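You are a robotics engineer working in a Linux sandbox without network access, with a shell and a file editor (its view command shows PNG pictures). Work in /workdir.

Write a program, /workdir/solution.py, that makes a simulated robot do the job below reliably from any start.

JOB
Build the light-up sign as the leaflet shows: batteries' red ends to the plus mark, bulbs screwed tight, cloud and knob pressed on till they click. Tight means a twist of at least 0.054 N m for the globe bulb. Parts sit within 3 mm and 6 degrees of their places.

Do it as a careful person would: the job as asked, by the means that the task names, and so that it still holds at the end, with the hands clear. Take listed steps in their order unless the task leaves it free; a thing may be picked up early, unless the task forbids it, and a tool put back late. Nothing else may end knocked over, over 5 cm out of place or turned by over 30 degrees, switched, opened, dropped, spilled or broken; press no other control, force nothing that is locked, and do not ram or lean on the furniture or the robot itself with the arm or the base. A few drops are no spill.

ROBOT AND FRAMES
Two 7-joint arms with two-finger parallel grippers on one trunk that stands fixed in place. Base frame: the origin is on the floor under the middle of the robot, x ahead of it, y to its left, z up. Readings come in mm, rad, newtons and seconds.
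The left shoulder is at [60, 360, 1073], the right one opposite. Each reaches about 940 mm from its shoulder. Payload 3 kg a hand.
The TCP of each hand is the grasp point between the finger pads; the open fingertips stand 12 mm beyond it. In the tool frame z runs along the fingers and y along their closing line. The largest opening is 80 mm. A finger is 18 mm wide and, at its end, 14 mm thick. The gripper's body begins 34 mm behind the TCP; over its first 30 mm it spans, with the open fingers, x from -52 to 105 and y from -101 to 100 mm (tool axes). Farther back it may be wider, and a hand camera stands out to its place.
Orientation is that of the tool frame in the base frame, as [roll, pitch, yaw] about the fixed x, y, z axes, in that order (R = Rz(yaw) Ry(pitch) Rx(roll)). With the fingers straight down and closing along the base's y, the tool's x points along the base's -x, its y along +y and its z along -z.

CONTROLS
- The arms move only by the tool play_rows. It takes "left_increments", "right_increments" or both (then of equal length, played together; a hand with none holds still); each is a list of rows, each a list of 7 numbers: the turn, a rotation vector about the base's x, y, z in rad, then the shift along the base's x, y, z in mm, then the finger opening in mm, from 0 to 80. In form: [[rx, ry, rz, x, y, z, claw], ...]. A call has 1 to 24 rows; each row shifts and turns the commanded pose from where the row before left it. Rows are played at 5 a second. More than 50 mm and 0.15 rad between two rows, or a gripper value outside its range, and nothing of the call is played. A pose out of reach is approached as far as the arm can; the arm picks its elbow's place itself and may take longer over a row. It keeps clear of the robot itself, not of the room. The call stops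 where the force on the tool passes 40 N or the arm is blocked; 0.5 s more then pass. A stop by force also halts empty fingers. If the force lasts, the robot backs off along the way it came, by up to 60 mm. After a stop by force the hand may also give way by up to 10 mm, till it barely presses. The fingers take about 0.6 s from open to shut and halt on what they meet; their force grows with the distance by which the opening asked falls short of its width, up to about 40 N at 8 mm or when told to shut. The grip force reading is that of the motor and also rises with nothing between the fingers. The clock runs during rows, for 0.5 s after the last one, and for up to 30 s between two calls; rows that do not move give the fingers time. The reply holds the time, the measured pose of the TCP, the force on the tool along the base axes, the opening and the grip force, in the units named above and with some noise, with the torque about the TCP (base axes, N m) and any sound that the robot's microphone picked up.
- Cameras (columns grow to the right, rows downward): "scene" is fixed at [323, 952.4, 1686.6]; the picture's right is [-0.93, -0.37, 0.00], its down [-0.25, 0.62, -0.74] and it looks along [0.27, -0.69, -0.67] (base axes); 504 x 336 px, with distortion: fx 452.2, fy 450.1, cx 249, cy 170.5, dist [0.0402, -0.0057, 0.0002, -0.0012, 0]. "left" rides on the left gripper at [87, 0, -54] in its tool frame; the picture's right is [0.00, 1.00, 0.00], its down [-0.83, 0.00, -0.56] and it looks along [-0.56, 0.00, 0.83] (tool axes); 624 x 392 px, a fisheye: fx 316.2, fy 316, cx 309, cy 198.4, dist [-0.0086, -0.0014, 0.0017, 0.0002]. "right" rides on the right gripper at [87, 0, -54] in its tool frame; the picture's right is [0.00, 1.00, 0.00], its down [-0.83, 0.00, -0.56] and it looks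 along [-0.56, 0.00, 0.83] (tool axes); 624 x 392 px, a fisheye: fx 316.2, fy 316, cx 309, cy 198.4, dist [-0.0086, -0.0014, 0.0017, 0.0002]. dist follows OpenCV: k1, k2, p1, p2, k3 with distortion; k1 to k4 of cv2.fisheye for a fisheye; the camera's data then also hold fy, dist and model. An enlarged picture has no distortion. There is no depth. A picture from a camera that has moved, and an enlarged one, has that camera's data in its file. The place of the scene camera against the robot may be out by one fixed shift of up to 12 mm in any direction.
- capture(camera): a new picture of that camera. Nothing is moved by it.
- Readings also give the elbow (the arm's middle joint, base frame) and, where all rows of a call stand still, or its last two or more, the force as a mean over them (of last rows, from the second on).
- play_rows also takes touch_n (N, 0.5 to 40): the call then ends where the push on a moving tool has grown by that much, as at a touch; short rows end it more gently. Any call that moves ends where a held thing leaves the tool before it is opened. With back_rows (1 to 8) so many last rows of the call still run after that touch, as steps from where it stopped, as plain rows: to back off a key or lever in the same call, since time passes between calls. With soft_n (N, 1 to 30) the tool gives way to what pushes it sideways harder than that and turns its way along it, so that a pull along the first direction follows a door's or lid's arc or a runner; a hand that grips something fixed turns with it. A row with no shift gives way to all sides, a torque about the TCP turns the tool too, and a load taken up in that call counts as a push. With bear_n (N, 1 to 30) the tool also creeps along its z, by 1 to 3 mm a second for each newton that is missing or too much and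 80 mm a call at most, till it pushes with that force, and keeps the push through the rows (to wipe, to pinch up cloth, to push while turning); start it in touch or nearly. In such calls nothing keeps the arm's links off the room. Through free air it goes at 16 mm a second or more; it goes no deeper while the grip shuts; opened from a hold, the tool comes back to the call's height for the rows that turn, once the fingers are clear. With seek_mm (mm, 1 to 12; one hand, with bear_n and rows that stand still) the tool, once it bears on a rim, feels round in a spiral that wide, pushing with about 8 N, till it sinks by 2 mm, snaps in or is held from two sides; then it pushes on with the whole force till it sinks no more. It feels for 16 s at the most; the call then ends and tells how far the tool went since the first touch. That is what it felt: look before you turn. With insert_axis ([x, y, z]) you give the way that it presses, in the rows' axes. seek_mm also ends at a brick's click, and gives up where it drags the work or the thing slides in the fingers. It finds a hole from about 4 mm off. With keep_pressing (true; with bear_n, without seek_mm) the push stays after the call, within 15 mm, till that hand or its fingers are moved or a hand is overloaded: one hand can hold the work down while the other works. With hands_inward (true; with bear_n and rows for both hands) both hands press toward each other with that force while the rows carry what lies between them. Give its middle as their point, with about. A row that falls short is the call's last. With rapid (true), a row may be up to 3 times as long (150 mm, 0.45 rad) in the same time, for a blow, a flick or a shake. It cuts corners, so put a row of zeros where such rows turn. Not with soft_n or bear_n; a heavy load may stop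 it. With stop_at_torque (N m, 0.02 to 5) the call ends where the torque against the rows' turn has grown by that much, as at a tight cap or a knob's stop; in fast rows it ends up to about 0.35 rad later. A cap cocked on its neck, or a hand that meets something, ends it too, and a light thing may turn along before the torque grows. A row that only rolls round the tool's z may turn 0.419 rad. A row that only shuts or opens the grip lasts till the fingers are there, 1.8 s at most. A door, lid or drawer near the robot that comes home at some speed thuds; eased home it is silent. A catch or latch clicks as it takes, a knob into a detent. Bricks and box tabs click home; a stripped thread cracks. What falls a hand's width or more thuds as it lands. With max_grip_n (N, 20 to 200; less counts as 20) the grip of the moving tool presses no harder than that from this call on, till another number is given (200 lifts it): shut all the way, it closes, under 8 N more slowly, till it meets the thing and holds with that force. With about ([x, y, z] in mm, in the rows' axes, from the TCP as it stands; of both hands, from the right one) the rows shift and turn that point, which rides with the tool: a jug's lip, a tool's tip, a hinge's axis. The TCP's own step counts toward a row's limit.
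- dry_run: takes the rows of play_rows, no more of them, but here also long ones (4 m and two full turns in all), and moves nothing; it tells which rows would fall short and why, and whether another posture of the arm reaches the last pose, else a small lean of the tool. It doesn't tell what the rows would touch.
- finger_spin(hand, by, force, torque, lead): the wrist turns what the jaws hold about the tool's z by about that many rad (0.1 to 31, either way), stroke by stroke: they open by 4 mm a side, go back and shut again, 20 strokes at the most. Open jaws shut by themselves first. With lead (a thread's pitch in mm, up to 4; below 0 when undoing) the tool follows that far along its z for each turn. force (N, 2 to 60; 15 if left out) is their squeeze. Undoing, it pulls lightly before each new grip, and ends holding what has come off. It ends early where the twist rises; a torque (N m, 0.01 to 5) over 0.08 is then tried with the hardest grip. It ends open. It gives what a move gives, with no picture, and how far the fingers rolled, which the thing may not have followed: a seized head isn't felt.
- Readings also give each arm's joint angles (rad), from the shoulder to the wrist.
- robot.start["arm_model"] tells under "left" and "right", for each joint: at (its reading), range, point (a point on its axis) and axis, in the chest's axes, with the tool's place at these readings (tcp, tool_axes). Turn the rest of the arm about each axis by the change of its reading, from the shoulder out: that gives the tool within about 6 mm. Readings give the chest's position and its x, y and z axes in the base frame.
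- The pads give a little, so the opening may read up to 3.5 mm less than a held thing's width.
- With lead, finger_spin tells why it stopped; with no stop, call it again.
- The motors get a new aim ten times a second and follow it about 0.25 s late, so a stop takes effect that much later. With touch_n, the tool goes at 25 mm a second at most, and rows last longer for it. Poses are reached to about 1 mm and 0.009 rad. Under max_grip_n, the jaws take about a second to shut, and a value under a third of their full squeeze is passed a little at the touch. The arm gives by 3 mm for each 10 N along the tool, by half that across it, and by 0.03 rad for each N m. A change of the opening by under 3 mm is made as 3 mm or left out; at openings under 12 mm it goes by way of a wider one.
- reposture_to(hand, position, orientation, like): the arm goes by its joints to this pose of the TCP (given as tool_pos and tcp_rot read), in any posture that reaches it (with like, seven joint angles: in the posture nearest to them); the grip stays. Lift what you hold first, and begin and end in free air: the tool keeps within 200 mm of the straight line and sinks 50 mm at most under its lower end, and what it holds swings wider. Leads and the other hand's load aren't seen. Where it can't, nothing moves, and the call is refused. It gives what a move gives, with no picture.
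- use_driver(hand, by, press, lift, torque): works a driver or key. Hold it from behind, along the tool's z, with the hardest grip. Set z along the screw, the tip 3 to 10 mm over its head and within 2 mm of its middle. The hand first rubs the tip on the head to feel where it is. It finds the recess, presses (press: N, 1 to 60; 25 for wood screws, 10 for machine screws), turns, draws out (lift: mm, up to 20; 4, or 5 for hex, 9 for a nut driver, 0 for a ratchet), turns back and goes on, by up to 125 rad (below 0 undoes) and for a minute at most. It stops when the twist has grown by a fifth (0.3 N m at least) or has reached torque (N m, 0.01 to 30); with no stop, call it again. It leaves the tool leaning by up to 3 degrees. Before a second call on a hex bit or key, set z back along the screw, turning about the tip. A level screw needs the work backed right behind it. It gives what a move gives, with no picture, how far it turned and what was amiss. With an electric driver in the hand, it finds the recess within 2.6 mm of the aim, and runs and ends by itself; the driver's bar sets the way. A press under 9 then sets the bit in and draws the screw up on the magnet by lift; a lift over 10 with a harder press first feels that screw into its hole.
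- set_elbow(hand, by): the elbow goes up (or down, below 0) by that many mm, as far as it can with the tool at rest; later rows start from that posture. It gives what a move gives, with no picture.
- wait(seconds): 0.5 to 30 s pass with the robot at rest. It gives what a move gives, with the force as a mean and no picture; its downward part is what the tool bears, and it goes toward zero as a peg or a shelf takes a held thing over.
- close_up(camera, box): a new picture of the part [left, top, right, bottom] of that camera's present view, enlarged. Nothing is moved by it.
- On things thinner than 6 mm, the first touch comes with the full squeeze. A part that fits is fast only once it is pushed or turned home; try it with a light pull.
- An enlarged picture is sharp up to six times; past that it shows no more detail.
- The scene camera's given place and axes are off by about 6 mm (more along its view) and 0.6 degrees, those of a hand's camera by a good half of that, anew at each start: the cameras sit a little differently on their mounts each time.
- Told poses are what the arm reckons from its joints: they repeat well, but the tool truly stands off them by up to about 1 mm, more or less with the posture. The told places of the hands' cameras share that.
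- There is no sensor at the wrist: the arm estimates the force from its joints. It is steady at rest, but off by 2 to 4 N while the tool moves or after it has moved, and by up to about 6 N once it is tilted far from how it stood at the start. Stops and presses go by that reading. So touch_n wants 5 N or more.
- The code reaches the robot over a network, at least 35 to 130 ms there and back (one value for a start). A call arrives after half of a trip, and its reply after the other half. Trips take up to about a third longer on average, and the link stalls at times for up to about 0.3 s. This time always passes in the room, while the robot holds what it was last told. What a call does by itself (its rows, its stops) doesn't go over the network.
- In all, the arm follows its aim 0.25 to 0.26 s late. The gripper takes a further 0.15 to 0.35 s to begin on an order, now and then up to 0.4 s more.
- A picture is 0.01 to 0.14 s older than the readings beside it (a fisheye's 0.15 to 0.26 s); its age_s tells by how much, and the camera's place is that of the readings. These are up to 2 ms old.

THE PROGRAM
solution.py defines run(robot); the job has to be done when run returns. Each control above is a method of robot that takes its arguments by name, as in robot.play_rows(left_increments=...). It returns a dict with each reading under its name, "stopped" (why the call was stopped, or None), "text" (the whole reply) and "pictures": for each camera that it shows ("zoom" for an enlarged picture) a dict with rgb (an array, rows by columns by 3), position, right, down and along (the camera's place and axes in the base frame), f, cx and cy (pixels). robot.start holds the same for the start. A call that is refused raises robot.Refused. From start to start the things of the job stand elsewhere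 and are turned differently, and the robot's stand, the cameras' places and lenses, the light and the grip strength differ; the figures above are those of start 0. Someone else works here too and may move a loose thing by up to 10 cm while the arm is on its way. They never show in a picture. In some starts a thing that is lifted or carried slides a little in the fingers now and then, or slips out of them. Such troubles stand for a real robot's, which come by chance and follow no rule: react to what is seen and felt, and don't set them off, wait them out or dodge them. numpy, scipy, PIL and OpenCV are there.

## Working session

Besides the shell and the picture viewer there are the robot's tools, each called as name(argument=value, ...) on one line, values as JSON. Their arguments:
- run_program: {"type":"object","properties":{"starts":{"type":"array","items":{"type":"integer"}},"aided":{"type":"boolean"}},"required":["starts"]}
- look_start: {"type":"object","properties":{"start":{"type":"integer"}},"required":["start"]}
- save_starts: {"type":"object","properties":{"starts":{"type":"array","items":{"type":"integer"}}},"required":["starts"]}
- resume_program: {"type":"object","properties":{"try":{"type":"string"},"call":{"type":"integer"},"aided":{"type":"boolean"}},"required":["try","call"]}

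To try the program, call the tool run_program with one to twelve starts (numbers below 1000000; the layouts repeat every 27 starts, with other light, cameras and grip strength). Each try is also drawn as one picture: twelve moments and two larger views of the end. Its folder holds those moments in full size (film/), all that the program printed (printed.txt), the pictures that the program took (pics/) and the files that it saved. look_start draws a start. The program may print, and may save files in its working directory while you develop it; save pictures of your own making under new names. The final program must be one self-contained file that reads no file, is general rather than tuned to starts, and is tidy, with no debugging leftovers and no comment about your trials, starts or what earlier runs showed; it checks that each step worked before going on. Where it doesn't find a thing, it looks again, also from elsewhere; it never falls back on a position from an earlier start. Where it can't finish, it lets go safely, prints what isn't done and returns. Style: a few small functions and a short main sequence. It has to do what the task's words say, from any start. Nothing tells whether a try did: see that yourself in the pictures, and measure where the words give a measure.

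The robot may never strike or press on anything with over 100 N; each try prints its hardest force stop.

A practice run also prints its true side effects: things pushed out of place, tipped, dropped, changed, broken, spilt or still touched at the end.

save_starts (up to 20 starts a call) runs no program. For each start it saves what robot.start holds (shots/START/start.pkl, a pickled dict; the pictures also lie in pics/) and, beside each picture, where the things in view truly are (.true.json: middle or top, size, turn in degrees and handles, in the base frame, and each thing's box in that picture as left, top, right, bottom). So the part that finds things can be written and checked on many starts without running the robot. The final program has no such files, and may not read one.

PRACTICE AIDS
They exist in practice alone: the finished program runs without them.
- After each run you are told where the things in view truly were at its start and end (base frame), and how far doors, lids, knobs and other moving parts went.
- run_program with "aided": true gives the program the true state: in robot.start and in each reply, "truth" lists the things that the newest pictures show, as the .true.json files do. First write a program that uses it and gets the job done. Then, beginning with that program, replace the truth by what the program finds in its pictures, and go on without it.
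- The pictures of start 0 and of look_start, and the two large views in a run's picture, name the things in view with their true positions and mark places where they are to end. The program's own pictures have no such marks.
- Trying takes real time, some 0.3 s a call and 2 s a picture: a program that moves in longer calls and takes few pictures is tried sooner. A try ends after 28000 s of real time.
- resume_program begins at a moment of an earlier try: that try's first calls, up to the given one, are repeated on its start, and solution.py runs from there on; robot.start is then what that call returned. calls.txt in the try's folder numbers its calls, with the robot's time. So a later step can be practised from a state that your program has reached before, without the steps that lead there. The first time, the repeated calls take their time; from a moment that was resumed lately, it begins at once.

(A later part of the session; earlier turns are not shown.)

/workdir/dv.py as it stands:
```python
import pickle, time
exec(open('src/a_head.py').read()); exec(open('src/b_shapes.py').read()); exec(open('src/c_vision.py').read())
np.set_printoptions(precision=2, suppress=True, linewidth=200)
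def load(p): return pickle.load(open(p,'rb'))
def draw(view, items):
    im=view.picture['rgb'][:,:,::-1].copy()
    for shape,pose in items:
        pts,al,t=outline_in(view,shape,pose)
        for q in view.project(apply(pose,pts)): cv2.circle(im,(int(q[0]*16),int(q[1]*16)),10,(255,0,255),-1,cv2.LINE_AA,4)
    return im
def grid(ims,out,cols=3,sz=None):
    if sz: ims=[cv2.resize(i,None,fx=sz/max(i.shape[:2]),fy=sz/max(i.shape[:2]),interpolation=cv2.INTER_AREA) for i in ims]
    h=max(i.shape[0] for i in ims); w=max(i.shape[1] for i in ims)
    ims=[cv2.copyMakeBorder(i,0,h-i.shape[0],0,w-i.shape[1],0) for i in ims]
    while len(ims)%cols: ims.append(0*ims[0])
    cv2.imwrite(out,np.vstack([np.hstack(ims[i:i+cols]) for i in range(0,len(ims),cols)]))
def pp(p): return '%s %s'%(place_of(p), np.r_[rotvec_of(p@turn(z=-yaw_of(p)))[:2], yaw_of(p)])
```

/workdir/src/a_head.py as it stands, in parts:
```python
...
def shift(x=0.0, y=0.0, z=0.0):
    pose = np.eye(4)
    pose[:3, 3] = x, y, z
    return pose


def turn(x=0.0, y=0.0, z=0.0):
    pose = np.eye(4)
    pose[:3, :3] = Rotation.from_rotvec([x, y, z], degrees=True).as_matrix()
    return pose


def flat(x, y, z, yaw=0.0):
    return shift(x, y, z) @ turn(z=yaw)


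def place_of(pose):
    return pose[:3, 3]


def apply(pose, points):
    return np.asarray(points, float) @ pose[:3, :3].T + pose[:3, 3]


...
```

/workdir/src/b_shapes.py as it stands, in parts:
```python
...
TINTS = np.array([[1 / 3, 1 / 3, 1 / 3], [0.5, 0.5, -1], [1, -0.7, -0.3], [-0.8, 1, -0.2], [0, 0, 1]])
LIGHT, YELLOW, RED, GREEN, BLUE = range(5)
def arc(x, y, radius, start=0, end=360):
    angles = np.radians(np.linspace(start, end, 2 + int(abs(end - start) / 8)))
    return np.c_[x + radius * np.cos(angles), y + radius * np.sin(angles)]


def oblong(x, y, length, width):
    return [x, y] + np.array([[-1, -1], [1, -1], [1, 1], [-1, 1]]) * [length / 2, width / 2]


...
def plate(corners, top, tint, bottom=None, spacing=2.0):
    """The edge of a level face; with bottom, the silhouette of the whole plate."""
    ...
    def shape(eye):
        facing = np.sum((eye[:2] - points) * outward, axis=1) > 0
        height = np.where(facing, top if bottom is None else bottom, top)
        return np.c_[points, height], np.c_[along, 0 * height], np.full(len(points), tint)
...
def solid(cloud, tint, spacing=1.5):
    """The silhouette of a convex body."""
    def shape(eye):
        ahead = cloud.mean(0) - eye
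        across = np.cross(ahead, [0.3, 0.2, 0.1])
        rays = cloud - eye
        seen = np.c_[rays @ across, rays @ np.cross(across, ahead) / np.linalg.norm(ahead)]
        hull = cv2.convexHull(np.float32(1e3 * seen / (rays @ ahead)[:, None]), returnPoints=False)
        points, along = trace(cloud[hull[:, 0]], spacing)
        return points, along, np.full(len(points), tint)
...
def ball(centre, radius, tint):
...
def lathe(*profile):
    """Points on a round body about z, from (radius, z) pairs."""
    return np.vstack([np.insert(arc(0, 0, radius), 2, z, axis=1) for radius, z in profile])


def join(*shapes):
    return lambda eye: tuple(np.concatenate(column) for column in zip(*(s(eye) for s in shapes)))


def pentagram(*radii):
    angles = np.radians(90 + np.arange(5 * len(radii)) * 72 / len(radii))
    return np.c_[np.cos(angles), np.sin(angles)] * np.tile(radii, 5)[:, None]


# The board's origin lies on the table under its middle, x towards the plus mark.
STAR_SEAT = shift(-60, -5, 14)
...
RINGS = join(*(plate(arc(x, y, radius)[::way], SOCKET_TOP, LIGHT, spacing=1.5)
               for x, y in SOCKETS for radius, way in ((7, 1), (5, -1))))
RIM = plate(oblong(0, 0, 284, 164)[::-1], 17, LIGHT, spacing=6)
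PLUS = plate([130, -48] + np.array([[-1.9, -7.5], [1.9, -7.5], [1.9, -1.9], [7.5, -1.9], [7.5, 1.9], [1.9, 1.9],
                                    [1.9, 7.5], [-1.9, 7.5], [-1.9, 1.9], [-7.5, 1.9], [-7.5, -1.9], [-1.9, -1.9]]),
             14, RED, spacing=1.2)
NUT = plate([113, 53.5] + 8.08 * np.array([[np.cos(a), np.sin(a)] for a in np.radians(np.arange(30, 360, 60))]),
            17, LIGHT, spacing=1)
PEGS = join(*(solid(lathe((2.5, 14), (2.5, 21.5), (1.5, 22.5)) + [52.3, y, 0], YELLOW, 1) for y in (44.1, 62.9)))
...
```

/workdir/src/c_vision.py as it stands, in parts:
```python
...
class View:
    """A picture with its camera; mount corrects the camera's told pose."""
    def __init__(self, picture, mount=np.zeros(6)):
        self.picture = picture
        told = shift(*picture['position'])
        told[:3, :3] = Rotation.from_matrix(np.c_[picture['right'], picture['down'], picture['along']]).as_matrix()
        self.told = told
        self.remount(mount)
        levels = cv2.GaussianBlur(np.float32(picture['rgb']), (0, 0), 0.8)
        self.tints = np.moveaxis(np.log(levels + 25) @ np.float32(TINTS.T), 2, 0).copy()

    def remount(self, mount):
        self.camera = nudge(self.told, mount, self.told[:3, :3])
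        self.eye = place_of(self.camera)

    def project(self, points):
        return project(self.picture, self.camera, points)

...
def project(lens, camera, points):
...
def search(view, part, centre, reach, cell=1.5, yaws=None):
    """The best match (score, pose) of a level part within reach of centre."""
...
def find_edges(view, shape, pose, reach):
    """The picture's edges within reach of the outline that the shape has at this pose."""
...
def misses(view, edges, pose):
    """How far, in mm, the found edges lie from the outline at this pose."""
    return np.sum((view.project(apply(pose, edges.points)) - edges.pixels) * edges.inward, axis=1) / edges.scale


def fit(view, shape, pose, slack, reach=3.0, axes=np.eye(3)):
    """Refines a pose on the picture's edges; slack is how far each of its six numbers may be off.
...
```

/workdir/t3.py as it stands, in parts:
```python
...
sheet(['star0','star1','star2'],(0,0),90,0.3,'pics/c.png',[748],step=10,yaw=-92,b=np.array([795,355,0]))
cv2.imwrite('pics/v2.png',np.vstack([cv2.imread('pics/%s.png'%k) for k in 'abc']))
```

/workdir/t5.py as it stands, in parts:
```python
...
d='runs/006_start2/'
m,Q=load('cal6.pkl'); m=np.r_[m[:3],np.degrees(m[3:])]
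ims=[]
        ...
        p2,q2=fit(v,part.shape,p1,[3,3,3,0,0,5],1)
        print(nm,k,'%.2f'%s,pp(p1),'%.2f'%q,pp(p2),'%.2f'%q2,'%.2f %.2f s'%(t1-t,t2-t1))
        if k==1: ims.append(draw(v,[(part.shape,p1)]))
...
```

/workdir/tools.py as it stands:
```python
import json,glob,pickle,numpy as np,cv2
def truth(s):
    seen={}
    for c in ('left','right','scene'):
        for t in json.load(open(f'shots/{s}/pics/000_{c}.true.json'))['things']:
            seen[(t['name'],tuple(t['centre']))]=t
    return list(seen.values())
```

View /workdir/start0/pics/000_scene.png

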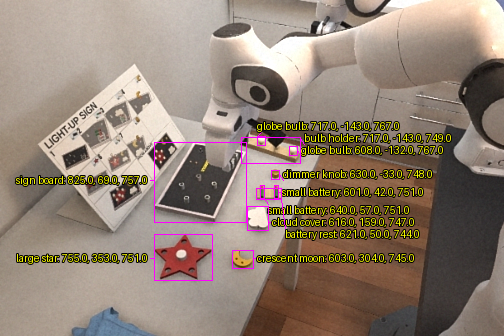

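View /workdir/runs/006_start2/over.png

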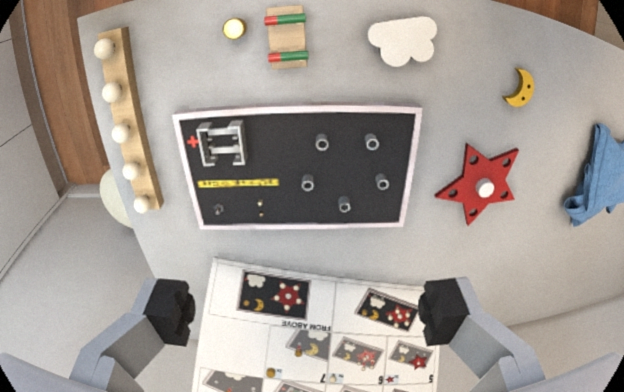

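View /workdir/pics/v1.png

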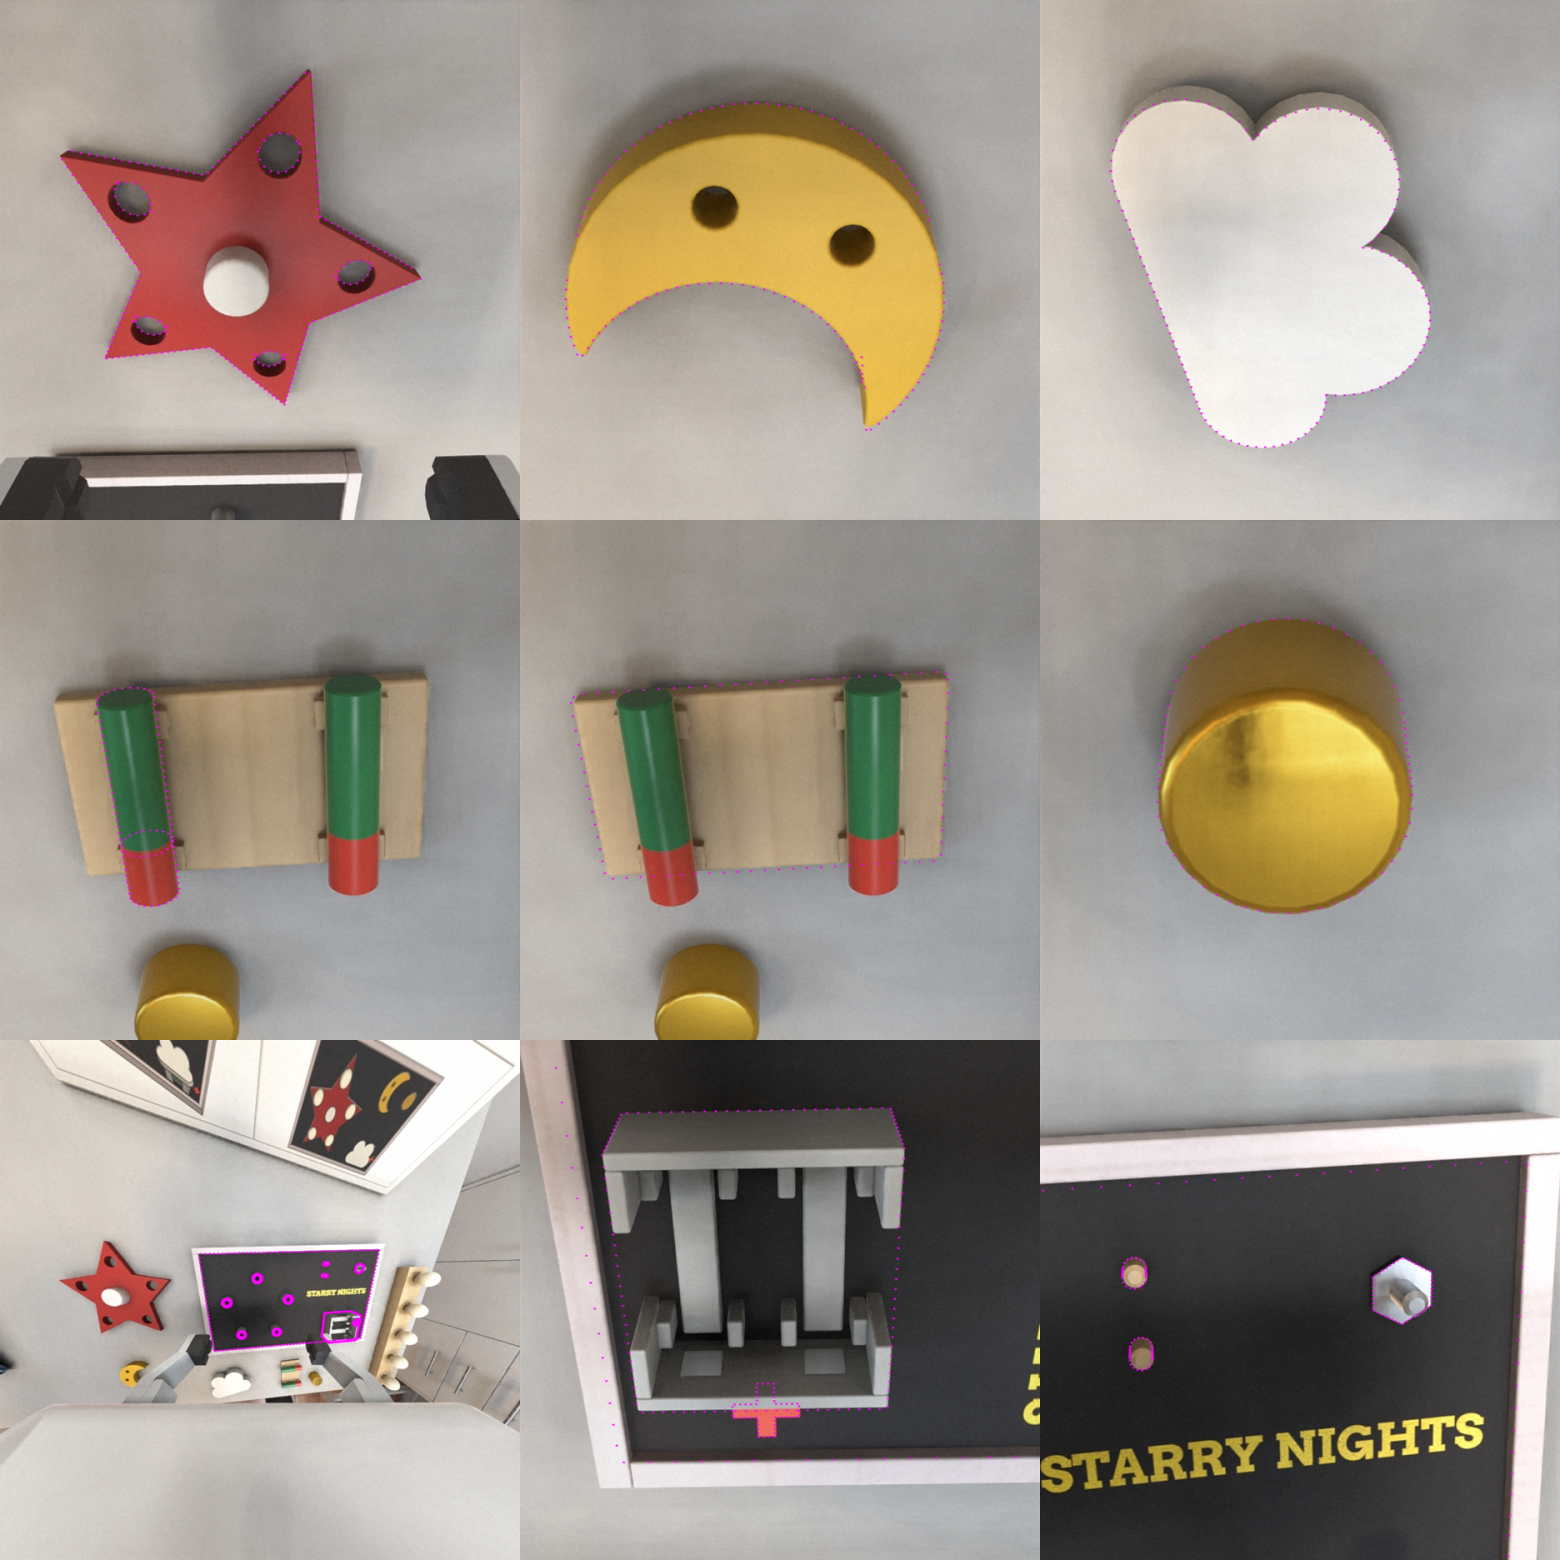

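```bash
cd /workdir && python3 -c "
from tools import *
for t in truth(0): print(t)
"; cat runs/007_start2/printed.txt | head -50; nproc
```

```text
{'name': 'sign board', 'centre': [825.0, 69.0, 757.0], 'size': [300.0, 180.0, 35.0], 'yaw': -84.0, 'tilt': 0, 'foot_top_z': [740.0, 775.0], 'box': [154, 142, 246, 222]}
{'name': 'large star', 'centre': [755.0, 353.0, 751.0], 'size': [148.0, 141.0, 22.0], 'yaw': -87.0, 'tilt': 0, 'foot_top_z': [740.0, 762.0], 'box': [154, 234, 212, 280]}
{'name': 'crescent moon', 'centre': [603.0, 304.0, 745.0], 'size': [40.0, 52.0, 11.0], 'yaw': -107.0, 'tilt': 0, 'foot_top_z': [740.0, 751.0], 'box': [232, 250, 253, 268]}
{'name': 'globe bulb', 'centre': [608.0, -132.0, 767.0], 'size': [25.0, 25.0, 37.0], 'yaw': -96.0, 'tilt': 0, 'foot_top_z': [748.0, 785.0], 'box': [289, 146, 297, 155]}
{'name': 'globe bulb', 'centre': [663.0, -137.0, 767.0], 'size': [25.0, 25.0, 37.0], 'yaw': -96.0, 'tilt': 0, 'foot_top_z': [748.0, 785.0]}
{'name': 'globe bulb', 'centre': [717.0, -143.0, 767.0], 'size': [25.0, 25.0, 37.0], 'yaw': -96.0, 'tilt': 0, 'foot_top_z': [748.0, 785.0], 'box': [257, 136, 265, 145]}
{'name': 'globe bulb', 'centre': [772.0, -148.0, 767.0], 'size': [25.0, 25.0, 37.0], 'yaw': -96.0, 'tilt': 0, 'foot_top_z': [748.0, 785.0]}
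{'name': 'globe bulb', 'centre': [827.0, -154.0, 767.0], 'size': [25.0, 25.0, 37.0], 'yaw': -96.0, 'tilt': 0, 'foot_top_z': [748.0, 785.0]}
{'name': 'small battery', 'centre': [601.0, 42.0, 751.0], 'size': [44.0, 10.0, 11.0], 'yaw': -69.0, 'tilt': 0, 'foot_top_z': [745.0, 756.0], 'box': [274, 185, 278, 198]}
{'name': 'small battery', 'centre': [640.0, 57.0, 751.0], 'size': [44.0, 10.0, 11.0], 'yaw': -69.0, 'tilt': 0, 'foot_top_z': [745.0, 756.0], 'box': [260, 185, 264, 198]}
{'name': 'cloud cover', 'centre': [616.0, 159.0, 747.0], 'size': [80.0, 53.0, 14.0], 'yaw': -61.0, 'tilt': 0, 'foot_top_z': [740.0, 754.0], 'box': [247, 206, 268, 230]}
{'name': 'dimmer knob', 'centre': [630.0, -33.0, 748.0], 'size': [24.0, 24.0, 17.0], 'yaw': -99.0, 'tilt': 0, 'foot_top_z': [740.0, 757.0], 'box': [271, 170, 279, 179]}
{'name': 'bulb holder', 'centre': [717.0, -143.0, 749.0], 'size': [36.0, 260.0, 19.0], 'yaw': -96.0, 'tilt': 0, 'foot_top_z': [740.0, 759.0], 'box': [241, 137, 300, 163]}
{'name': 'battery rest', 'centre': [621.0, 50.0, 744.0], 'size': [40.0, 72.0, 8.0], 'yaw': -69.0, 'tilt': 0, 'foot_top_z': [740.0, 747.0], 'box': [256, 188, 281, 199]}
down t=7.7 [598.5 209.3 757.4] F [-2.4 -0.8  0.3] T [ 0.17 -0.2   0.  ] op 75.0 gf 0.0 []
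grip t=9.3 [598.4 209.3 757.4] F [-2.5 -1.   0.2] T [ 0.19 -0.2   0.  ] op 50.3 gf 23.0 []
up t=10.7 [598.4 209.1 817.5] F [-1.7 -1.1 -1.2] T [ 0.2  -0.13 -0.14] op 50.2 gf 23.0 []
tilt t=14.3 [599.8  29.4 949.9] F [-2.3 -0.7  1.8] T [-0.03 -0.17  0.  ] op 50.2 gf 22.8 []
tilt t=16.9 [600.3  30.4 949.9] F [-1.8 -1.9  1.5] T [0.06 0.16 0.13] op 50.2 gf 22.8 []
tilt t=19.1 [599.8  30.4 950.3] F [-0.8 -1.7  1.3] T [-0.36  0.37  0.19] op 50.2 gf 23.3 []
STOP t=32.8 [583.8  18.8 767.6] F [-2.7  1.1  6.6] T [ 0.21 -0.02  0.07] op 45.2 gf 0.0 ['stops so far: 1, the hardest at 50 N', 'stopped in row 3 (left hand): the force on the tool passed its limit at 50 N (the readings are from after the stop); the commanded pose is now the measured one']
down t=32.8 [583.8  18.8 767.6] F [-2.7  1.1  6.6] T [ 0.21 -0.02  0.07] op 45.2 gf 0.0 ['stops so far: 1, the hardest at 50 N', 'stopped in row 3 (left hand): the force on the tool passed its limit at 50 N (the readings are from after the stop); the commanded pose is now the measured one']
grip t=34.4 [583.6  19.  766. ] F [-0.3  0.5  1.1] T [ 0.08 -0.02  0.06] op 22.3 gf 23.7 ['stops so far: 1, the hardest at 50 N']
up t=35.8 [584.1  20.8 816. ] F [-0.7 -0.3  0.4] T [-0.04 -0.07 -0.01] op 22.3 gf 23.7 ['stops so far: 1, the hardest at 50 N']
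tilt t=39.0 [600.2  29.7 950.2] F [-1.2 -1.6 -0.7] T [-0.02 -0.08 -0.09] op 22.3 gf 24.2 ['stops so far: 1, the hardest at 50 N']
tilt t=41.6 [600.1  29.2 949.7] F [-2.2 -1.7  0.7] T [-0.06  0.12  0.09] op 22.3 gf 23.4 ['stops so far: 1, the hardest at 50 N']
tilt t=43.8 [599.9  30.8 950.3] F [-1.1 -0.5  1. ] T [-0.42  0.33  0.02] op 22.3 gf 23.6 ['stops so far: 1, the hardest at 50 N']
STOP t=50.2 [584.8  20.  764.3] F [-0.1 -0.2  1.3] T [-0.02  0.01  0.05] op 22.6 gf 25.1 ['stops so far: 2, the hardest at 105 N', 'stopped in row 3 (left hand): the force on the tool passed its limit at 105 N (the readings are from after the stop); the commanded pose is now the measured one']
down t=57.8 [ 581.2 -136.3  772.5] F [-1.3  0.   0.1] T [ 0.04 -0.18 -0.07] op 44.5 gf 0.1 ['stops so far: 2, the hardest at 105 N']
grip t=59.4 [ 581.2 -136.3  772.6] F [-1.2 -0.2  0.3] T [ 0.06 -0.18 -0.08] op 24.7 gf 23.9 ['stops so far: 2, the hardest at 105 N']
up t=60.8 [ 581.4 -135.7  833.3] F [-1.3 -0.2  0.2] T [ 0.14 -0.08 -0.07] op 24.7 gf 24.3 ['stops so far: 2, the hardest at 105 N']
tilt t=67.0 [600.2  29.7 950.1] F [-1.5 -0.9 -0.3] T [ 0.05 -0.05 -0.01] op 24.7 gf 23.5 ['stops so far: 2, the hardest at 105 N']
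tilt t=69.6 [599.7  29.3 949.4] F [-1.5 -1.   1.2] T [-0.06  0.21  0.09] op 24.7 gf 23.4 ['stops so far: 2, the hardest at 105 N']
tilt t=71.8 [600.4  30.3 950.4] F [-1.2 -1.8  1.8] T [-0.43  0.37  0.13] op 24.7 gf 24.7 ['stops so far: 2, the hardest at 105 N']
2
```

```bash
cd /workdir && cat > t6.py <<'EOF'
from dv import *
import glob
d='runs/006_start2/'
m,Q=load('cal6.pkl'); m=np.r_[m[:3],np.degrees(m[3:])]
B=flat(765.35,85.39,740,-89.3)
def rect(v,B,z,u0,u1,v0,v1,s=4):
    U,V=np.meshgrid(np.arange(u0,u1,1/s),np.arange(v1,v0,-1/s))
    px=np.float32(v.project(apply(B,np.stack([U,V,0*U+z],-1))))
    im=cv2.remap(v.picture['rgb'][:,:,::-1].copy(),px,None,cv2.INTER_LINEAR)
    for u in range(int(np.ceil(u0/10))*10,int(u1),10):
        cv2.line(im,(int((u-u0)*s),0),(int((u-u0)*s),6),(0,255,0)); cv2.putText(im,str(u),(int((u-u0)*s)-8,18),0,.33,(0,255,0))
    for w in range(int(np.ceil(v0/10))*10,int(v1),10):
        cv2.line(im,(0,int((v1-w)*s)),(im.shape[1],int((v1-w)*s)),(0,255,0)) if abs(w) in (80,90) else cv2.line(im,(0,int((v1-w)*s)),(6,int((v1-w)*s)),(0,255,0)); cv2.putText(im,str(w),(8,int((v1-w)*s)+3),0,.33,(0,255,0))
    return im
ims=[]
for n in ['w00','w04','w08','x02','p02','p00']:
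    v=View(load(d+n+'.pkl'),m); ims.append(rect(v,B,17,0,160,-100,100,3))
grid(ims,'pics/v2.png',3)
EOF
python3 t6.py
```

```text
(no output)
```

View /workdir/pics/v2.png

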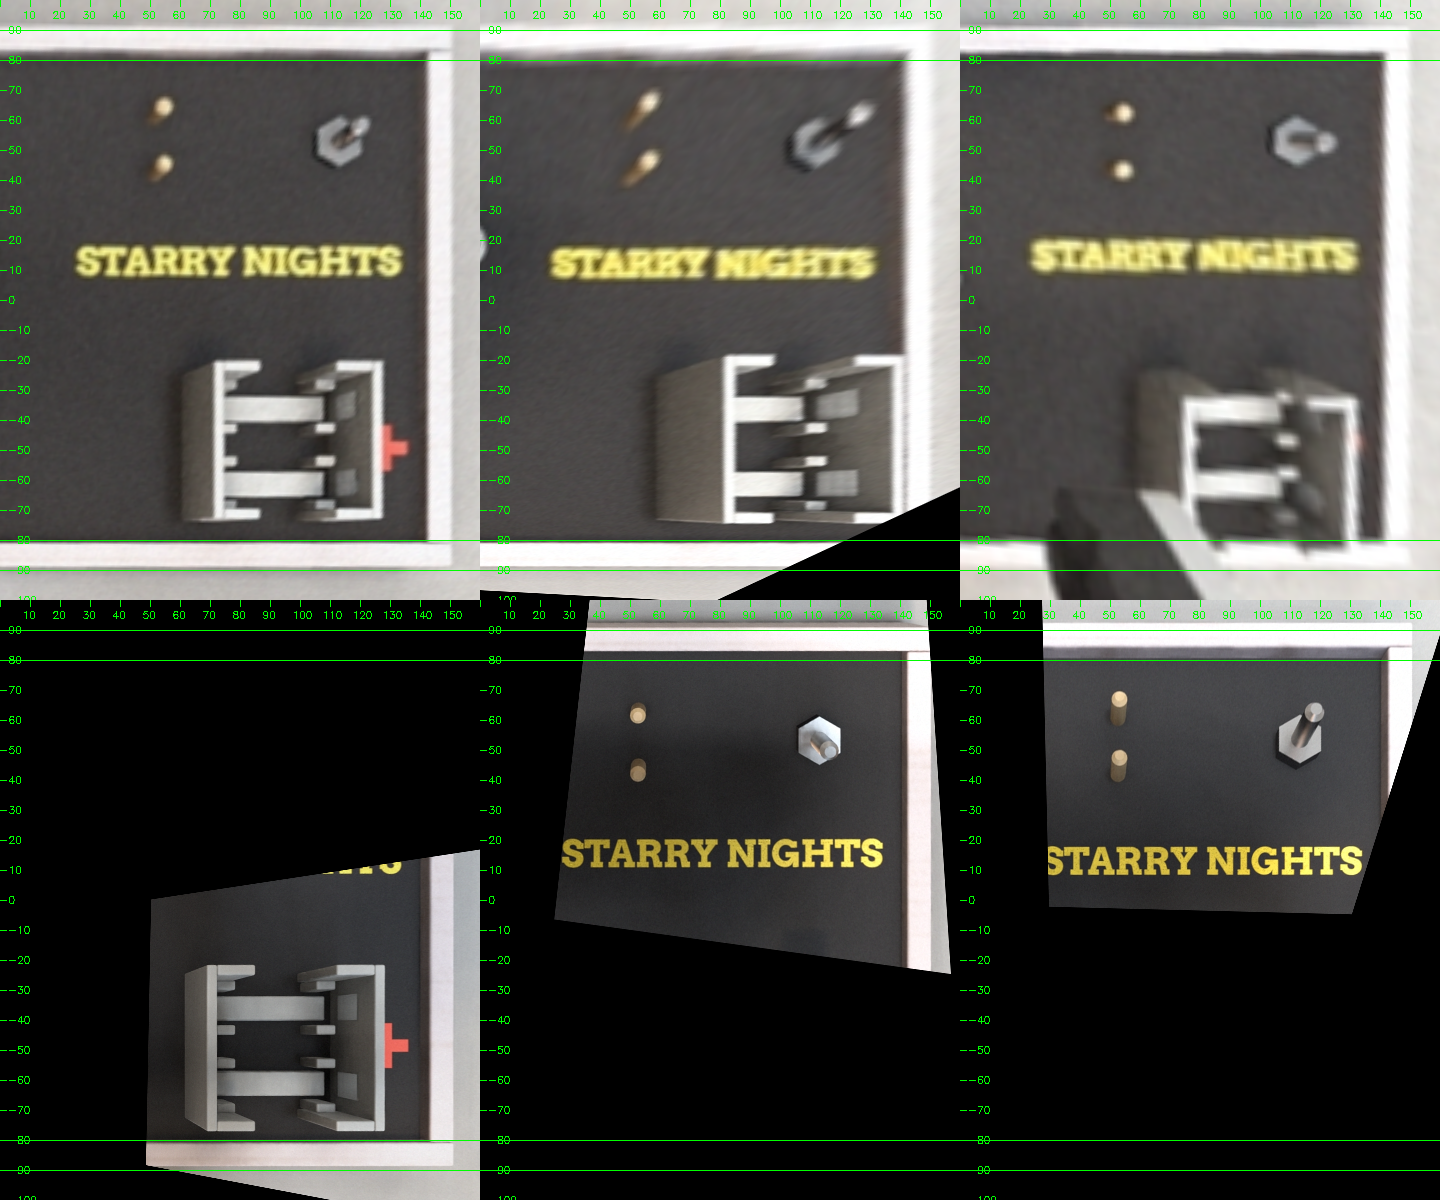

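```bash
cd /workdir && cat > t7.py <<'EOF'
from dv import *
import glob
d='runs/006_start2/'
m,Q=load('cal6.pkl'); m=np.r_[m[:3],np.degrees(m[3:])]
B=flat(765.35,85.39,740,-89.3)
names=['s%02d'%i for i in range(12)]+['x%02d'%i for i in range(6)]+['p%02d'%i for i in range(4)]+['w00','w04','w08']
views=[View(load(d+n+'.pkl'),m) for n in names]
HALVES=join(*(solid(np.vstack([np.insert(oblong(88+s*19,-48,14,48.6),2,z,axis=1) for z in (14,35)]),LIGHT,2) for s in (-1,1)))
subs=dict(rings=RINGS,rim=RIM,plus=PLUS,nut=NUT,pegs=PEGS,walls=HALVES)
off={k:np.zeros(3) for k in subs}; off['rim']=np.array([0,1.3,0])
x=np.r_[m,np.concatenate(list(off.values())),0]
for w in (1.5,0.8,0.5,0.4):
    Bx=B@turn(z=x[-1])
    E=[]
    for v in views:
        v.remount(x[:6])
        for i,(k,s) in enumerate(subs.items()):
            e=find_edges(v,s,Bx@shift(*x[6+3*i:9+3*i]),w)
            if len(e.points)>8: E.append((v,i,e))
    def res(x):
        for v in views: v.remount(x[:6])
        Bx=B@turn(z=x[-1])
        return np.concatenate([misses(v,e,Bx@shift(*x[6+3*i:9+3*i]))*np.minimum(1,e.scale/3) for v,i,e in E])
    r=least_squares(res,x,loss='cauchy',f_scale=0.2); x=r.x
    print(w,x[:6],x[-1],np.median(np.abs(r.fun)))
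for i,k in enumerate(subs): print(k,x[6+3*i:9+3*i], x[6+3*i:9+3*i]-x[9:12])
for v,i,e in E:
    v.remount(x[:6]); o=misses(v,e,B@turn(z=x[-1])@shift(*x[6+3*i:9+3*i])); 
    print(names[views.index(v)],list(subs)[i],len(o),e.expected,'%.2f %.2f'%(np.median(o),np.median(abs(o))),end=' | ')
pickle.dump((x[:6],B@turn(z=x[-1])@shift(*x[9:11])),open('cal7.pkl','wb'))
EOF
python3 t7.py
```

```text
1.5 [ 2.25  0.68  2.74 -0.19 -0.04  0.3 ] 0.15881489022165454 0.16415707270705587
0.8 [ 2.24  0.68  2.73 -0.19 -0.04  0.3 ] 0.16445668566886965 0.1625853086056643
0.5 [ 2.24  0.68  2.73 -0.19 -0.04  0.3 ] 0.16350352624050674 0.16030587327368087
0.4 [ 2.24  0.69  2.73 -0.19 -0.04  0.3 ] 0.16368146425055752 0.1591140943508461
rings [ 0.05  0.21 -0.93] [-0.07 -1.06 -1.39]
rim [0.13 1.27 0.46] [0. 0. 0.]
plus [ 0.17 -0.61  1.16] [ 0.05 -1.88  0.7 ]
nut [ 0.12 -0.24 -0.01] [-0.   -1.51 -0.47]
pegs [ 0.33 -0.28  0.33] [ 0.21 -1.55 -0.12]
walls [ 0.12 -0.75  0.29] [-0.   -2.02 -0.17]
s00 rings 250 250 0.09 0.09 | s00 rim 55 55 0.10 0.10 | s01 rings 250 250 0.12 0.16 | s01 rim 64 64 -0.10 0.14 | s02 rings 250 250 0.11 0.11 | s02 rim 55 55 0.06 0.13 | s03 rings 250 250 0.11 0.11 | s03 rim 56 56 0.03 0.06 | s04 rings 238 238 0.09 0.11 | s04 rim 54 54 0.13 0.13 | s04 pegs 22 22 0.15 0.16 | s05 rings 250 250 0.12 0.14 | s05 rim 52 52 -0.13 0.14 | s05 pegs 64 64 0.15 0.22 | s05 walls 45 63 0.27 0.41 | s06 rings 250 250 0.15 0.37 | s06 rim 52 52 -0.36 0.41 | s06 pegs 44 44 0.10 0.34 | s06 walls 46 48 -0.45 0.45 | s07 rings 250 250 0.11 0.18 | s07 rim 54 54 0.19 0.19 | s08 rings 250 250 0.12 0.12 | s08 rim 53 54 0.09 0.09 | s09 rings 250 250 0.16 0.23 | s09 rim 59 60 0.07 0.14 | s09 walls 19 23 0.66 0.66 | s10 rings 250 250 0.13 0.18 | s10 rim 120 130 0.02 0.16 | s10 nut 48 48 0.15 0.27 | s10 pegs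 63 63 0.13 0.32 | s10 walls 130 163 -0.11 0.29 | s11 rings 250 250 0.11 0.11 | s11 rim 53 60 -0.14 0.14 | s11 pegs 19 19 0.13 0.13 | x00 rim 29 29 0.15 0.15 | x00 plus 44 50 0.11 0.11 | x00 walls 138 168 0.08 0.10 | x01 rim 29 29 0.39 0.39 | x01 plus 45 50 0.45 0.45 | x01 walls 129 168 0.01 0.15 | x02 rim 31 31 -0.14 0.14 | x02 plus 37 50 -0.07 0.34 | x02 walls 132 168 0.14 0.18 | x03 rim 27 30 0.04 0.05 | x03 plus 43 50 0.11 0.12 | x03 walls 127 168 0.12 0.13 | x04 rim 30 30 -0.09 0.09 | x04 plus 49 50 0.37 0.37 | x04 walls 133 168 -0.02 0.20 | x05 rim 21 21 -0.06 0.07 | x05 plus 50 50 0.41 0.41 | x05 walls 132 168 0.05 0.08 | p00 rim 27 27 -0.26 0.26 | p00 nut 46 48 -0.04 0.14 | p00 pegs 62 62 0.09 0.12 | p01 rim 34 34 -0.06 0.06 | p01 nut 48 48 0.07 0.08 | p01 pegs 62 62 0.12 0.15 | p02 rim 35 35 -0.10 0.16 | p02 nut 48 48 0.09 0.09 | p02 pegs 62 62 0.19 0.19 | p03 rim 35 35 0.22 0.22 | p03 nut 41 48 0.23 0.23 | p03 pegs 62 62 0.18 0.24 | p03 walls 21 24 -0.03 0.40 | w00 rings 250 250 0.55 0.55 | w00 rim 149 149 0.41 0.41 | w00 plus 40 50 0.77 0.82 | w00 nut 48 48 0.36 0.36 | w00 pegs 62 62 0.89 0.89 | w00 walls 142 168 0.15 0.30 | w04 rings 250 250 0.49 0.49 | w04 rim 139 143 0.79 0.79 | w04 nut 47 48 0.23 0.58 | w04 pegs 64 64 0.65 0.66 | w04 walls 139 160 0.00 0.68 | w08 rings 250 250 1.06 1.06 | w08 rim 142 149 0.91 0.92 | w08 plus 19 50 1.50 2.18 | w08 nut 48 48 0.54 0.54 | w08 pegs 62 62 1.20 1.20 | w08 walls 136 168 -0.04 0.69 | 
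```

```bash
cd /workdir && python3 -c "
import pickle,numpy as np
s=pickle.load(open('shots/0/start.pkl','rb'))
print(s.keys())
for k,v in s['arm_model']['left'].items(): print(k,v)
print({k:(v if k!='rgb' else v.shape) for k,v in s['pictures']['left'].items()})
"; cat runs/005_start6/printed.txt | cut -c1-260 | head -70; head -30 runs/007_start2/calls.txt | cut -c1-200
```

```text
dict_keys(['stopped', 'text', 'time', 'left_tool_pos', 'left_tcp_rot', 'left_force', 'left_ft_torque', 'left_opening', 'left_gripper_force', 'left_joint angles', 'left_elbow', 'right_tool_pos', 'right_tcp_rot', 'right_force', 'right_ft_torque', 'right_opening', 'right_gripper_force', 'right_joint angles', 'right_elbow', 'chest position', 'chest axes', 'pictures', 'arm_model'])
at [0.11414, 0.12217, 0.07871, 1.95948, -0.01134, 1.06011, 0.19635]
range [[-2.86234, 2.86234], [-1.72788, 1.72788], [-2.86234, 2.86234], [0.10472, 3.03687], [-2.86234, 2.86234], [-0.57596, 3.12414], [-3.64774, 2.07694]]
point [[60.0, 360.0, 0.0], [60.0, 360.0, 0.0], [98.2, 355.6, 313.6], [178.6, 339.9, 303.6], [546.8, 267.0, 188.0], [546.8, 267.0, 188.0], [633.2, 249.8, 81.0]]
axis [[0.0, 0.0, -1.0], [0.1139, 0.9935, 0.0], [-0.121, 0.0139, -0.9926], [0.1911, 0.9815, -0.0096], [-0.8555, 0.1714, 0.4886], [0.1966, 0.9805, 0.0003], [-0.0004, -0.0002, 1.0]]
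slides [False, False, False, False, False, False, False]
tcp [633.2, 249.8, -19.0]
tool_axes [[-1.0, 0.0015, -0.0004], [0.0015, 1.0, 0.0002], [0.0004, 0.0002, -1.0]]
{'position': array([ 547.2,  248.6, 1108.6]), 'right': array([3.e-03, 1.e+00, 3.e-04]), 'down': array([ 0.8265, -0.0027,  0.5629]), 'along': array([ 0.5629, -0.0014, -0.8265]), 'f': 316.2, 'cx': 309.0, 'cy': 198.4, 'fy': 316.0, 'dist': array([-0.0086, -0.0014,  0.0017,  0.0002]), 'model': 'fisheye', 'age_s': 0.231, 'rgb': (392, 624, 3)}
STOP stopped in row 9 (left hand): the force on the tool changed by as much as was asked; the commanded pose now lies on the row's line, as far along as the tool got
  [715.9  99.6 767. ] [-0.6  1.7  1. ] 0.0 stopped in row 9 (left hand): the force on the tool changed by as much as was asked; the commanded pose now lies on the row's line, as far along as the tool got ["stopped in row 9 (left hand): the force on the tool ch
STOP stopped in row 12 (left hand): the force on the tool changed by as much as was asked; the commanded pose now lies on the row's line, as far along as the tool got
  [773.  251.9 753.1] [-1.6  1.8  1.3] 0.0 stopped in row 12 (left hand): the force on the tool changed by as much as was asked; the commanded pose now lies on the row's line, as far along as the tool got ["stopped in row 12 (left hand): the force on the tool 
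  [775.2 217.6 757.3] [0.5 4.1 0.9] 0.0 None []
[([787.0, 55.0, 757.0], -89.0)]
  [ 718.4 -161.4  760.5] [-0.4  3.4  0.2] 0.0 None []
[([691.0, -131.0, 749.0], -85.0)]
1 3.4 s play_rows
2 6.4 s play_rows
3 7.7 s play_rows
4 9.3 s play_rows
5 10.7 s play_rows
6 10.8 s close_up
7 12.7 s play_rows
8 14.3 s play_rows
9 14.5 s close_up
10 16.9 s play_rows
11 17.1 s close_up
12 19.1 s play_rows
13 19.3 s close_up
14 22.8 s play_rows
15 24.6 s play_rows
16 25.8 s play_rows
17 27.4 s play_rows
18 28.5 s play_rows
19 31.5 s play_rows
20 32.8 s play_rows
21 34.4 s play_rows
22 35.8 s play_rows
23 36.0 s close_up
24 37.4 s play_rows
25 39.0 s play_rows
26 39.1 s close_up
27 41.6 s play_rows
28 41.8 s close_up
29 43.8 s play_rows
30 43.9 s close_up
```

```bash
cd /workdir && python3 - <<'EOF'
import re
p='src/b_shapes.py'; s=open(p).read()
a=s.index("# The board's origin lies")
s=s[:a]+'''def part_of(shape, keep):
    """Those points of a shape for which keep(points, eye) holds."""
    def kept(eye):
        outline = shape(eye)
        return tuple(column[keep(outline[0], eye)] for column in outline)
    return kept


def block(x, y, length, width, bottom, top):
    return np.vstack([np.insert(oblong(x, y, length, width), 2, z, axis=1) for z in (bottom, top)])


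def band(eye):
    """The line on a battery where its red end begins."""
    ring = arc(0, 0, CELL_RADIUS)[:-1]
    ring = ring[np.sum((eye[1:] - ring) * ring, axis=1) > 0.4 * CELL_RADIUS * np.linalg.norm(eye[1:])]
    along = np.c_[0 * ring[:, 0], -ring[:, 1], ring[:, 0]] / CELL_RADIUS
    return np.insert(ring, 0, 9, axis=1), along, np.full(len(ring), RED)


# The board's origin lies on the table under its middle, with x towards the plus mark.
FACE = 14
STAR_SEAT = shift(-60, -6, FACE)
SOCKETS = [shift(x - 60, y - 6, 30) for x, y in pentagram(50)]
BOX = shift(88, -50, 35)
CELL_SEATS = [shift(88, -50 + side * 12.25, 23.25) for side in (1, -1)]
CLOUD_SEAT = shift(88, -50, 31)
MOON_SEAT = shift(66.1, 52, FACE)
KNOB_SEAT = shift(113, 52, 17)

RINGS = join(*(plate(arc(*place_of(socket)[:2], radius)[::way], 30, LIGHT, spacing=1.5)
               for socket in SOCKETS for radius, way in ((7, 1), (5, -1))))
RIM = plate(oblong(0, 0, 284, 164)[::-1], 17.4, LIGHT, spacing=4)
PLUS = join(*(plate(oblong(130, -50, *size), 14.6, RED, spacing=1.2) for size in ((15, 3.8), (3.8, 15))))
NUT = plate([113, 52] + 8.08 * np.array([[np.cos(a), np.sin(a)] for a in np.radians(np.arange(30, 360, 60))]),
            17, LIGHT, spacing=1)
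PEGS = join(*(solid(lathe((2.5, FACE), (2.5, 21.5), (1.5, 22.5)) + [52.4, y, 0], YELLOW, 1) for y in (42.6, 61.4)))
WALLS = part_of(solid(block(88, -50, 52, 48.5, FACE, 35), LIGHT, 2), lambda points, eye: abs(points[:, 0] - 88) > 12)

CLOUD_LINE = np.vstack([arc(26, -12.5, 14, -90, 78), arc(12.3, 8.3, 18, -23, 154),
                        arc(-17.5, 10.3, 15, 22, 218), arc(-26, -12.5, 14, 103, 270)])
MOON_LINE = np.vstack([arc(0, 0, 26, 56, 304), arc(17.5, 0, 21.3, 259, 101)])
STAR_LINE = pentagram(78, 40)
CELL_RADIUS = 5.2
CELL_BODY = lathe((CELL_RADIUS, -22), (CELL_RADIUS, 22))[:, [2, 0, 1]]
CELL_SHAPE = join(part_of(solid(CELL_BODY, GREEN), lambda points, eye: points[:, 0] < 9),
                  part_of(solid(CELL_BODY, RED), lambda points, eye: points[:, 0] > 9), band)
GLOBE = 12.5
BULB_LENGTH = 24.5
HOLES = [shift(0, y, 32.5) for y in range(-110, 111, 55)]

# period: the turn after which the part looks the same; height: of its origin over the table
Part = namedtuple('Part', 'name shape outline period height')
BOARD = Part('board', join(RINGS, RIM, PLUS, NUT, PEGS, WALLS), oblong(0, 0, 300, 180), 360, 0)
CELL = Part('battery', CELL_SHAPE, oblong(0, 0, 44, 11), 360, 10.6)
REST = Part('battery rest', solid(block(0, 0, 40, 72, 0, 5), YELLOW, 3), oblong(0, 0, 46, 72), 180, 0)
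CLOUD = Part('cloud', plate(CLOUD_LINE, 14, LIGHT), CLOUD_LINE, 360, 0)
MOON = Part('moon', plate(MOON_LINE, 10.5, YELLOW, 0, 1.5), MOON_LINE, 360, 0)
STAR = Part('star', join(plate(STAR_LINE, 8, RED, 0, 3),
                         *(plate(arc(x, y, 7.8)[::-1], 8, RED, 0, 3) for x, y in pentagram(50))), STAR_LINE, 72, 0)
KNOB = Part('knob', solid(lathe((12, 0), (12, 15.5), (11, 17)), YELLOW), arc(0, 0, 12), 1, 0)
HOLDER = Part('bulb holder', solid(block(0, 0, 36, 260, 0, 19), YELLOW, 4), oblong(0, 0, 36, 260), 180, 0)
BULB = Part('bulb', ball(np.zeros(3), GLOBE, BLUE), arc(0, 0, GLOBE), 1, 32.5)


'''
open(p,'w').write(s)
p='src/c_vision.py'; s=open(p).read()
s=s.replace("""        self.tints = np.moveaxis(np.log(levels + 25) @ np.float32(TINTS.T), 2, 0).copy()
""","""        self.tints = np.moveaxis(np.log(levels + 25) @ np.float32(TINTS.T), 2, 0).copy()
        self.tints[LIGHT] = levels.mean(axis=2) / 128
""")
open(p,'w').write(s)
EOF
cat > t8.py <<'EOF'
from dv import *
d='runs/006_start2/'
m,B=load('cal7.pkl')
ims=[]
for part,nm,c in ((STAR,'star',[795,355,740]),(MOON,'moon',[637,379,740]),(CLOUD,'cover',[599,206,740]),(CELL,'rest',[578,75,750.6]),(REST,'rest',[599,76,740]),(KNOB,'knob',[584,20,740])):
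    for k in range(3):
        v=View(load(d+nm+'%d.pkl'%k),m); t=time.time()
        s,p=search(v,part,np.array(c,float),20); t1=time.time()
        p1,q=fit(v,part.shape,p,[3,3,0,0,0,5]); t2=time.time()
        p2,q2=fit(v,part.shape,p1,[3,3,3,0,0,5],1)
        print(nm,k,'%.2f'%s,pp(p1),'%.2f'%q,pp(p2),'%.2f'%q2,'%.2f %.2f s'%(t1-t,t2-t1))
        if part in (CELL,REST): ims.append(draw(v,[(part.shape,p1)]))
for n in ['w00','w04','w08','s03','s07','x00','x01','x02','x03','x05','p00','p01','p02','p03']:
    v=View(load(d+n+'.pkl'),m); p,q=fit(v,BOARD.shape,B,[3,3,0,0,0,3]); print(n,pp(p),'%.2f'%q)
grid(ims,'pics/v1.png',3,520)
EOF
python3 t8.py; python3 -c "
from tools import *
for s in range(14): print(s,[(t['centre'][:2],t['yaw']) for t in truth(s) if 'batt' in t['name']])"
```

```text
star 0 0.82 [787.85 355.28 740.  ] [ 0.    0.   52.36] 0.94 [787.86 355.28 739.95] [ 0.    0.   52.36] 0.94 0.13 0.03 s
star 1 0.82 [787.75 354.82 740.  ] [ 0.    0.   52.36] 0.94 [787.75 354.69 739.7 ] [ 0.    0.   52.36] 0.93 0.12 0.04 s
star 2 0.81 [787.19 355.41 740.  ] [ 0.   0.  52.4] 0.96 [787.07 355.4  739.7 ] [ 0.    0.   52.39] 0.94 0.11 0.03 s
moon 0 0.85 [635.87 372.93 740.  ] [   0.     0.  -106.7] 0.97 [636.05 373.   739.33] [   0.      0.   -106.63] 0.98 0.08 0.04 s
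moon 1 0.82 [635.79 372.71 740.  ] [   0.      0.   -107.12] 0.94 [635.8  372.4  739.17] [   0.      0.   -106.99] 0.95 0.08 0.03 s
moon 2 0.85 [635.57 373.12 740.  ] [   0.      0.   -106.55] 0.95 [635.2  373.17 739.06] [   0.      0.   -106.81] 0.97 0.08 0.04 s
cover 0 0.91 [598.89 205.93 740.  ] [  0.     0.   -76.12] 0.86 [598.88 205.93 740.06] [  0.     0.   -76.12] 0.86 0.15 0.03 s
cover 1 0.89 [599.02 205.82 740.  ] [  0.     0.   -76.03] 0.92 [599.03 206.   740.22] [  0.     0.   -76.11] 0.88 0.15 0.03 s
cover 2 0.87 [598.98 206.18 740.  ] [  0.     0.   -76.07] 0.83 [598.85 206.19 739.76] [  0.     0.   -76.09] 0.86 0.17 0.04 s
rest 0 0.78 [577.92  76.27 750.6 ] [  0.     0.   -86.99] 0.57 [578.76  75.83 744.11] [  0.     0.   -86.73] 0.89 0.16 0.06 s
rest 1 0.75 [577.78  76.32 750.6 ] [  0.     0.   -86.89] 0.57 [576.81  72.87 744.98] [  0.     0.   -86.71] 0.89 0.17 0.05 s
rest 2 0.73 [577.25  76.32 750.6 ] [  0.     0.   -86.39] 0.58 [573.07  76.05 744.23] [  0.     0.   -86.71] 0.89 0.16 0.04 s
rest 0 0.54 [598.87  76.18 740.  ] [ 0.    0.   93.35] 0.58 [598.93  76.16 738.89] [ 0.    0.   93.27] 0.78 0.08 0.03 s
rest 1 0.51 [598.53  75.92 740.  ] [ 0.    0.   93.29] 0.44 [598.73  75.46 738.75] [ 0.   0.  93.3] 0.63 0.08 0.04 s
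rest 2 0.56 [598.36  76.21 740.  ] [ 0.    0.   93.29] 0.56 [597.79  76.19 738.01] [ 0.    0.   93.32] 0.78 0.08 0.05 s
knob 0 0.83 [584.71  20.35 740.  ] [0.   0.   2.49] 0.86 [585.08  20.34 738.67] [0.   0.   4.11] 0.83 0.00 0.05 s
knob 1 0.84 [584.44  20.28 740.  ] [0.   0.   5.31] 0.93 [584.45  19.83 739.15] [0.   0.   4.18] 0.94 0.00 0.05 s
knob 2 0.84 [584.38  20.47 740.  ] [0.   0.   3.23] 0.89 [584.01  20.49 739.22] [0.   0.   1.56] 0.93 0.00 0.05 s
w00 [766.44  85.09 740.  ] [  0.     0.   -89.13] 0.90
w04 [766.44  85.19 740.  ] [  0.     0.   -89.18] 0.85
w08 [766.66  85.4  740.  ] [  0.     0.   -89.15] 0.84
s03 [766.53  85.3  740.  ] [  0.     0.   -89.08] 1.00
s07 [766.79  85.54 740.  ] [  0.    0.  -89.1] 1.00
x00 [766.73  85.19 740.  ] [  0.     0.   -89.15] 0.77
x01 [766.8   85.31 740.  ] [  0.     0.   -89.21] 0.53
x02 [766.3   85.35 740.  ] [  0.     0.   -89.11] 0.49
x03 [766.56  85.18 740.  ] [  0.     0.   -89.16] 0.63
x05 [766.56  85.33 740.  ] [  0.    0.  -89.2] 0.59
p00 [767.13  85.2  740.  ] [  0.     0.   -89.23] 0.89
p01 [766.58  85.11 740.  ] [  0.     0.   -89.06] 0.92
p02 [766.41  85.03 740.  ] [  0.     0.   -89.07] 0.88
p03 [766.63  85.53 740.  ] [  0.     0.   -89.19] 0.85
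0 [([601.0, 42.0], -69.0), ([640.0, 57.0], -69.0), ([621.0, 50.0], -69.0)]
1 [([583.0, 34.0], -85.0), ([625.0, 37.0], -85.0), ([604.0, 36.0], -85.0)]
2 [([578.0, 75.0], -87.0), ([620.0, 77.0], -87.0), ([599.0, 76.0], -87.0)]
3 [([578.0, 104.0], -92.0), ([620.0, 103.0], -92.0), ([599.0, 103.0], -92.0)]
4 [([592.0, 54.0], -78.0), ([633.0, 63.0], -78.0), ([613.0, 58.0], -78.0)]
5 [([580.0, 106.0], -72.0), ([619.0, 119.0], -72.0), ([599.0, 112.0], -72.0)]
6 [([598.0, 108.0], -122.0), ([633.0, 85.0], -122.0), ([616.0, 97.0], -122.0)]
7 [([581.0, 59.0], -88.0), ([623.0, 61.0], -88.0), ([602.0, 60.0], -88.0)]
8 [([597.0, 38.0], -80.0), ([638.0, 45.0], -80.0), ([618.0, 41.0], -80.0)]
9 [([603.0, 83.0], -74.0), ([644.0, 94.0], -74.0), ([623.0, 89.0], -74.0)]
10 [([595.0, 108.0], -111.0), ([634.0, 93.0], -111.0), ([615.0, 100.0], -111.0)]
11 [([600.0, 44.0], -72.0), ([640.0, 57.0], -72.0), ([620.0, 50.0], -72.0)]
12 [([574.0, 108.0], -70.0), ([613.0, 122.0], -70.0), ([594.0, 115.0], -70.0)]
13 [([596.0, 70.0], -87.0), ([638.0, 72.0], -87.0), ([617.0, 71.0], -87.0)]
```

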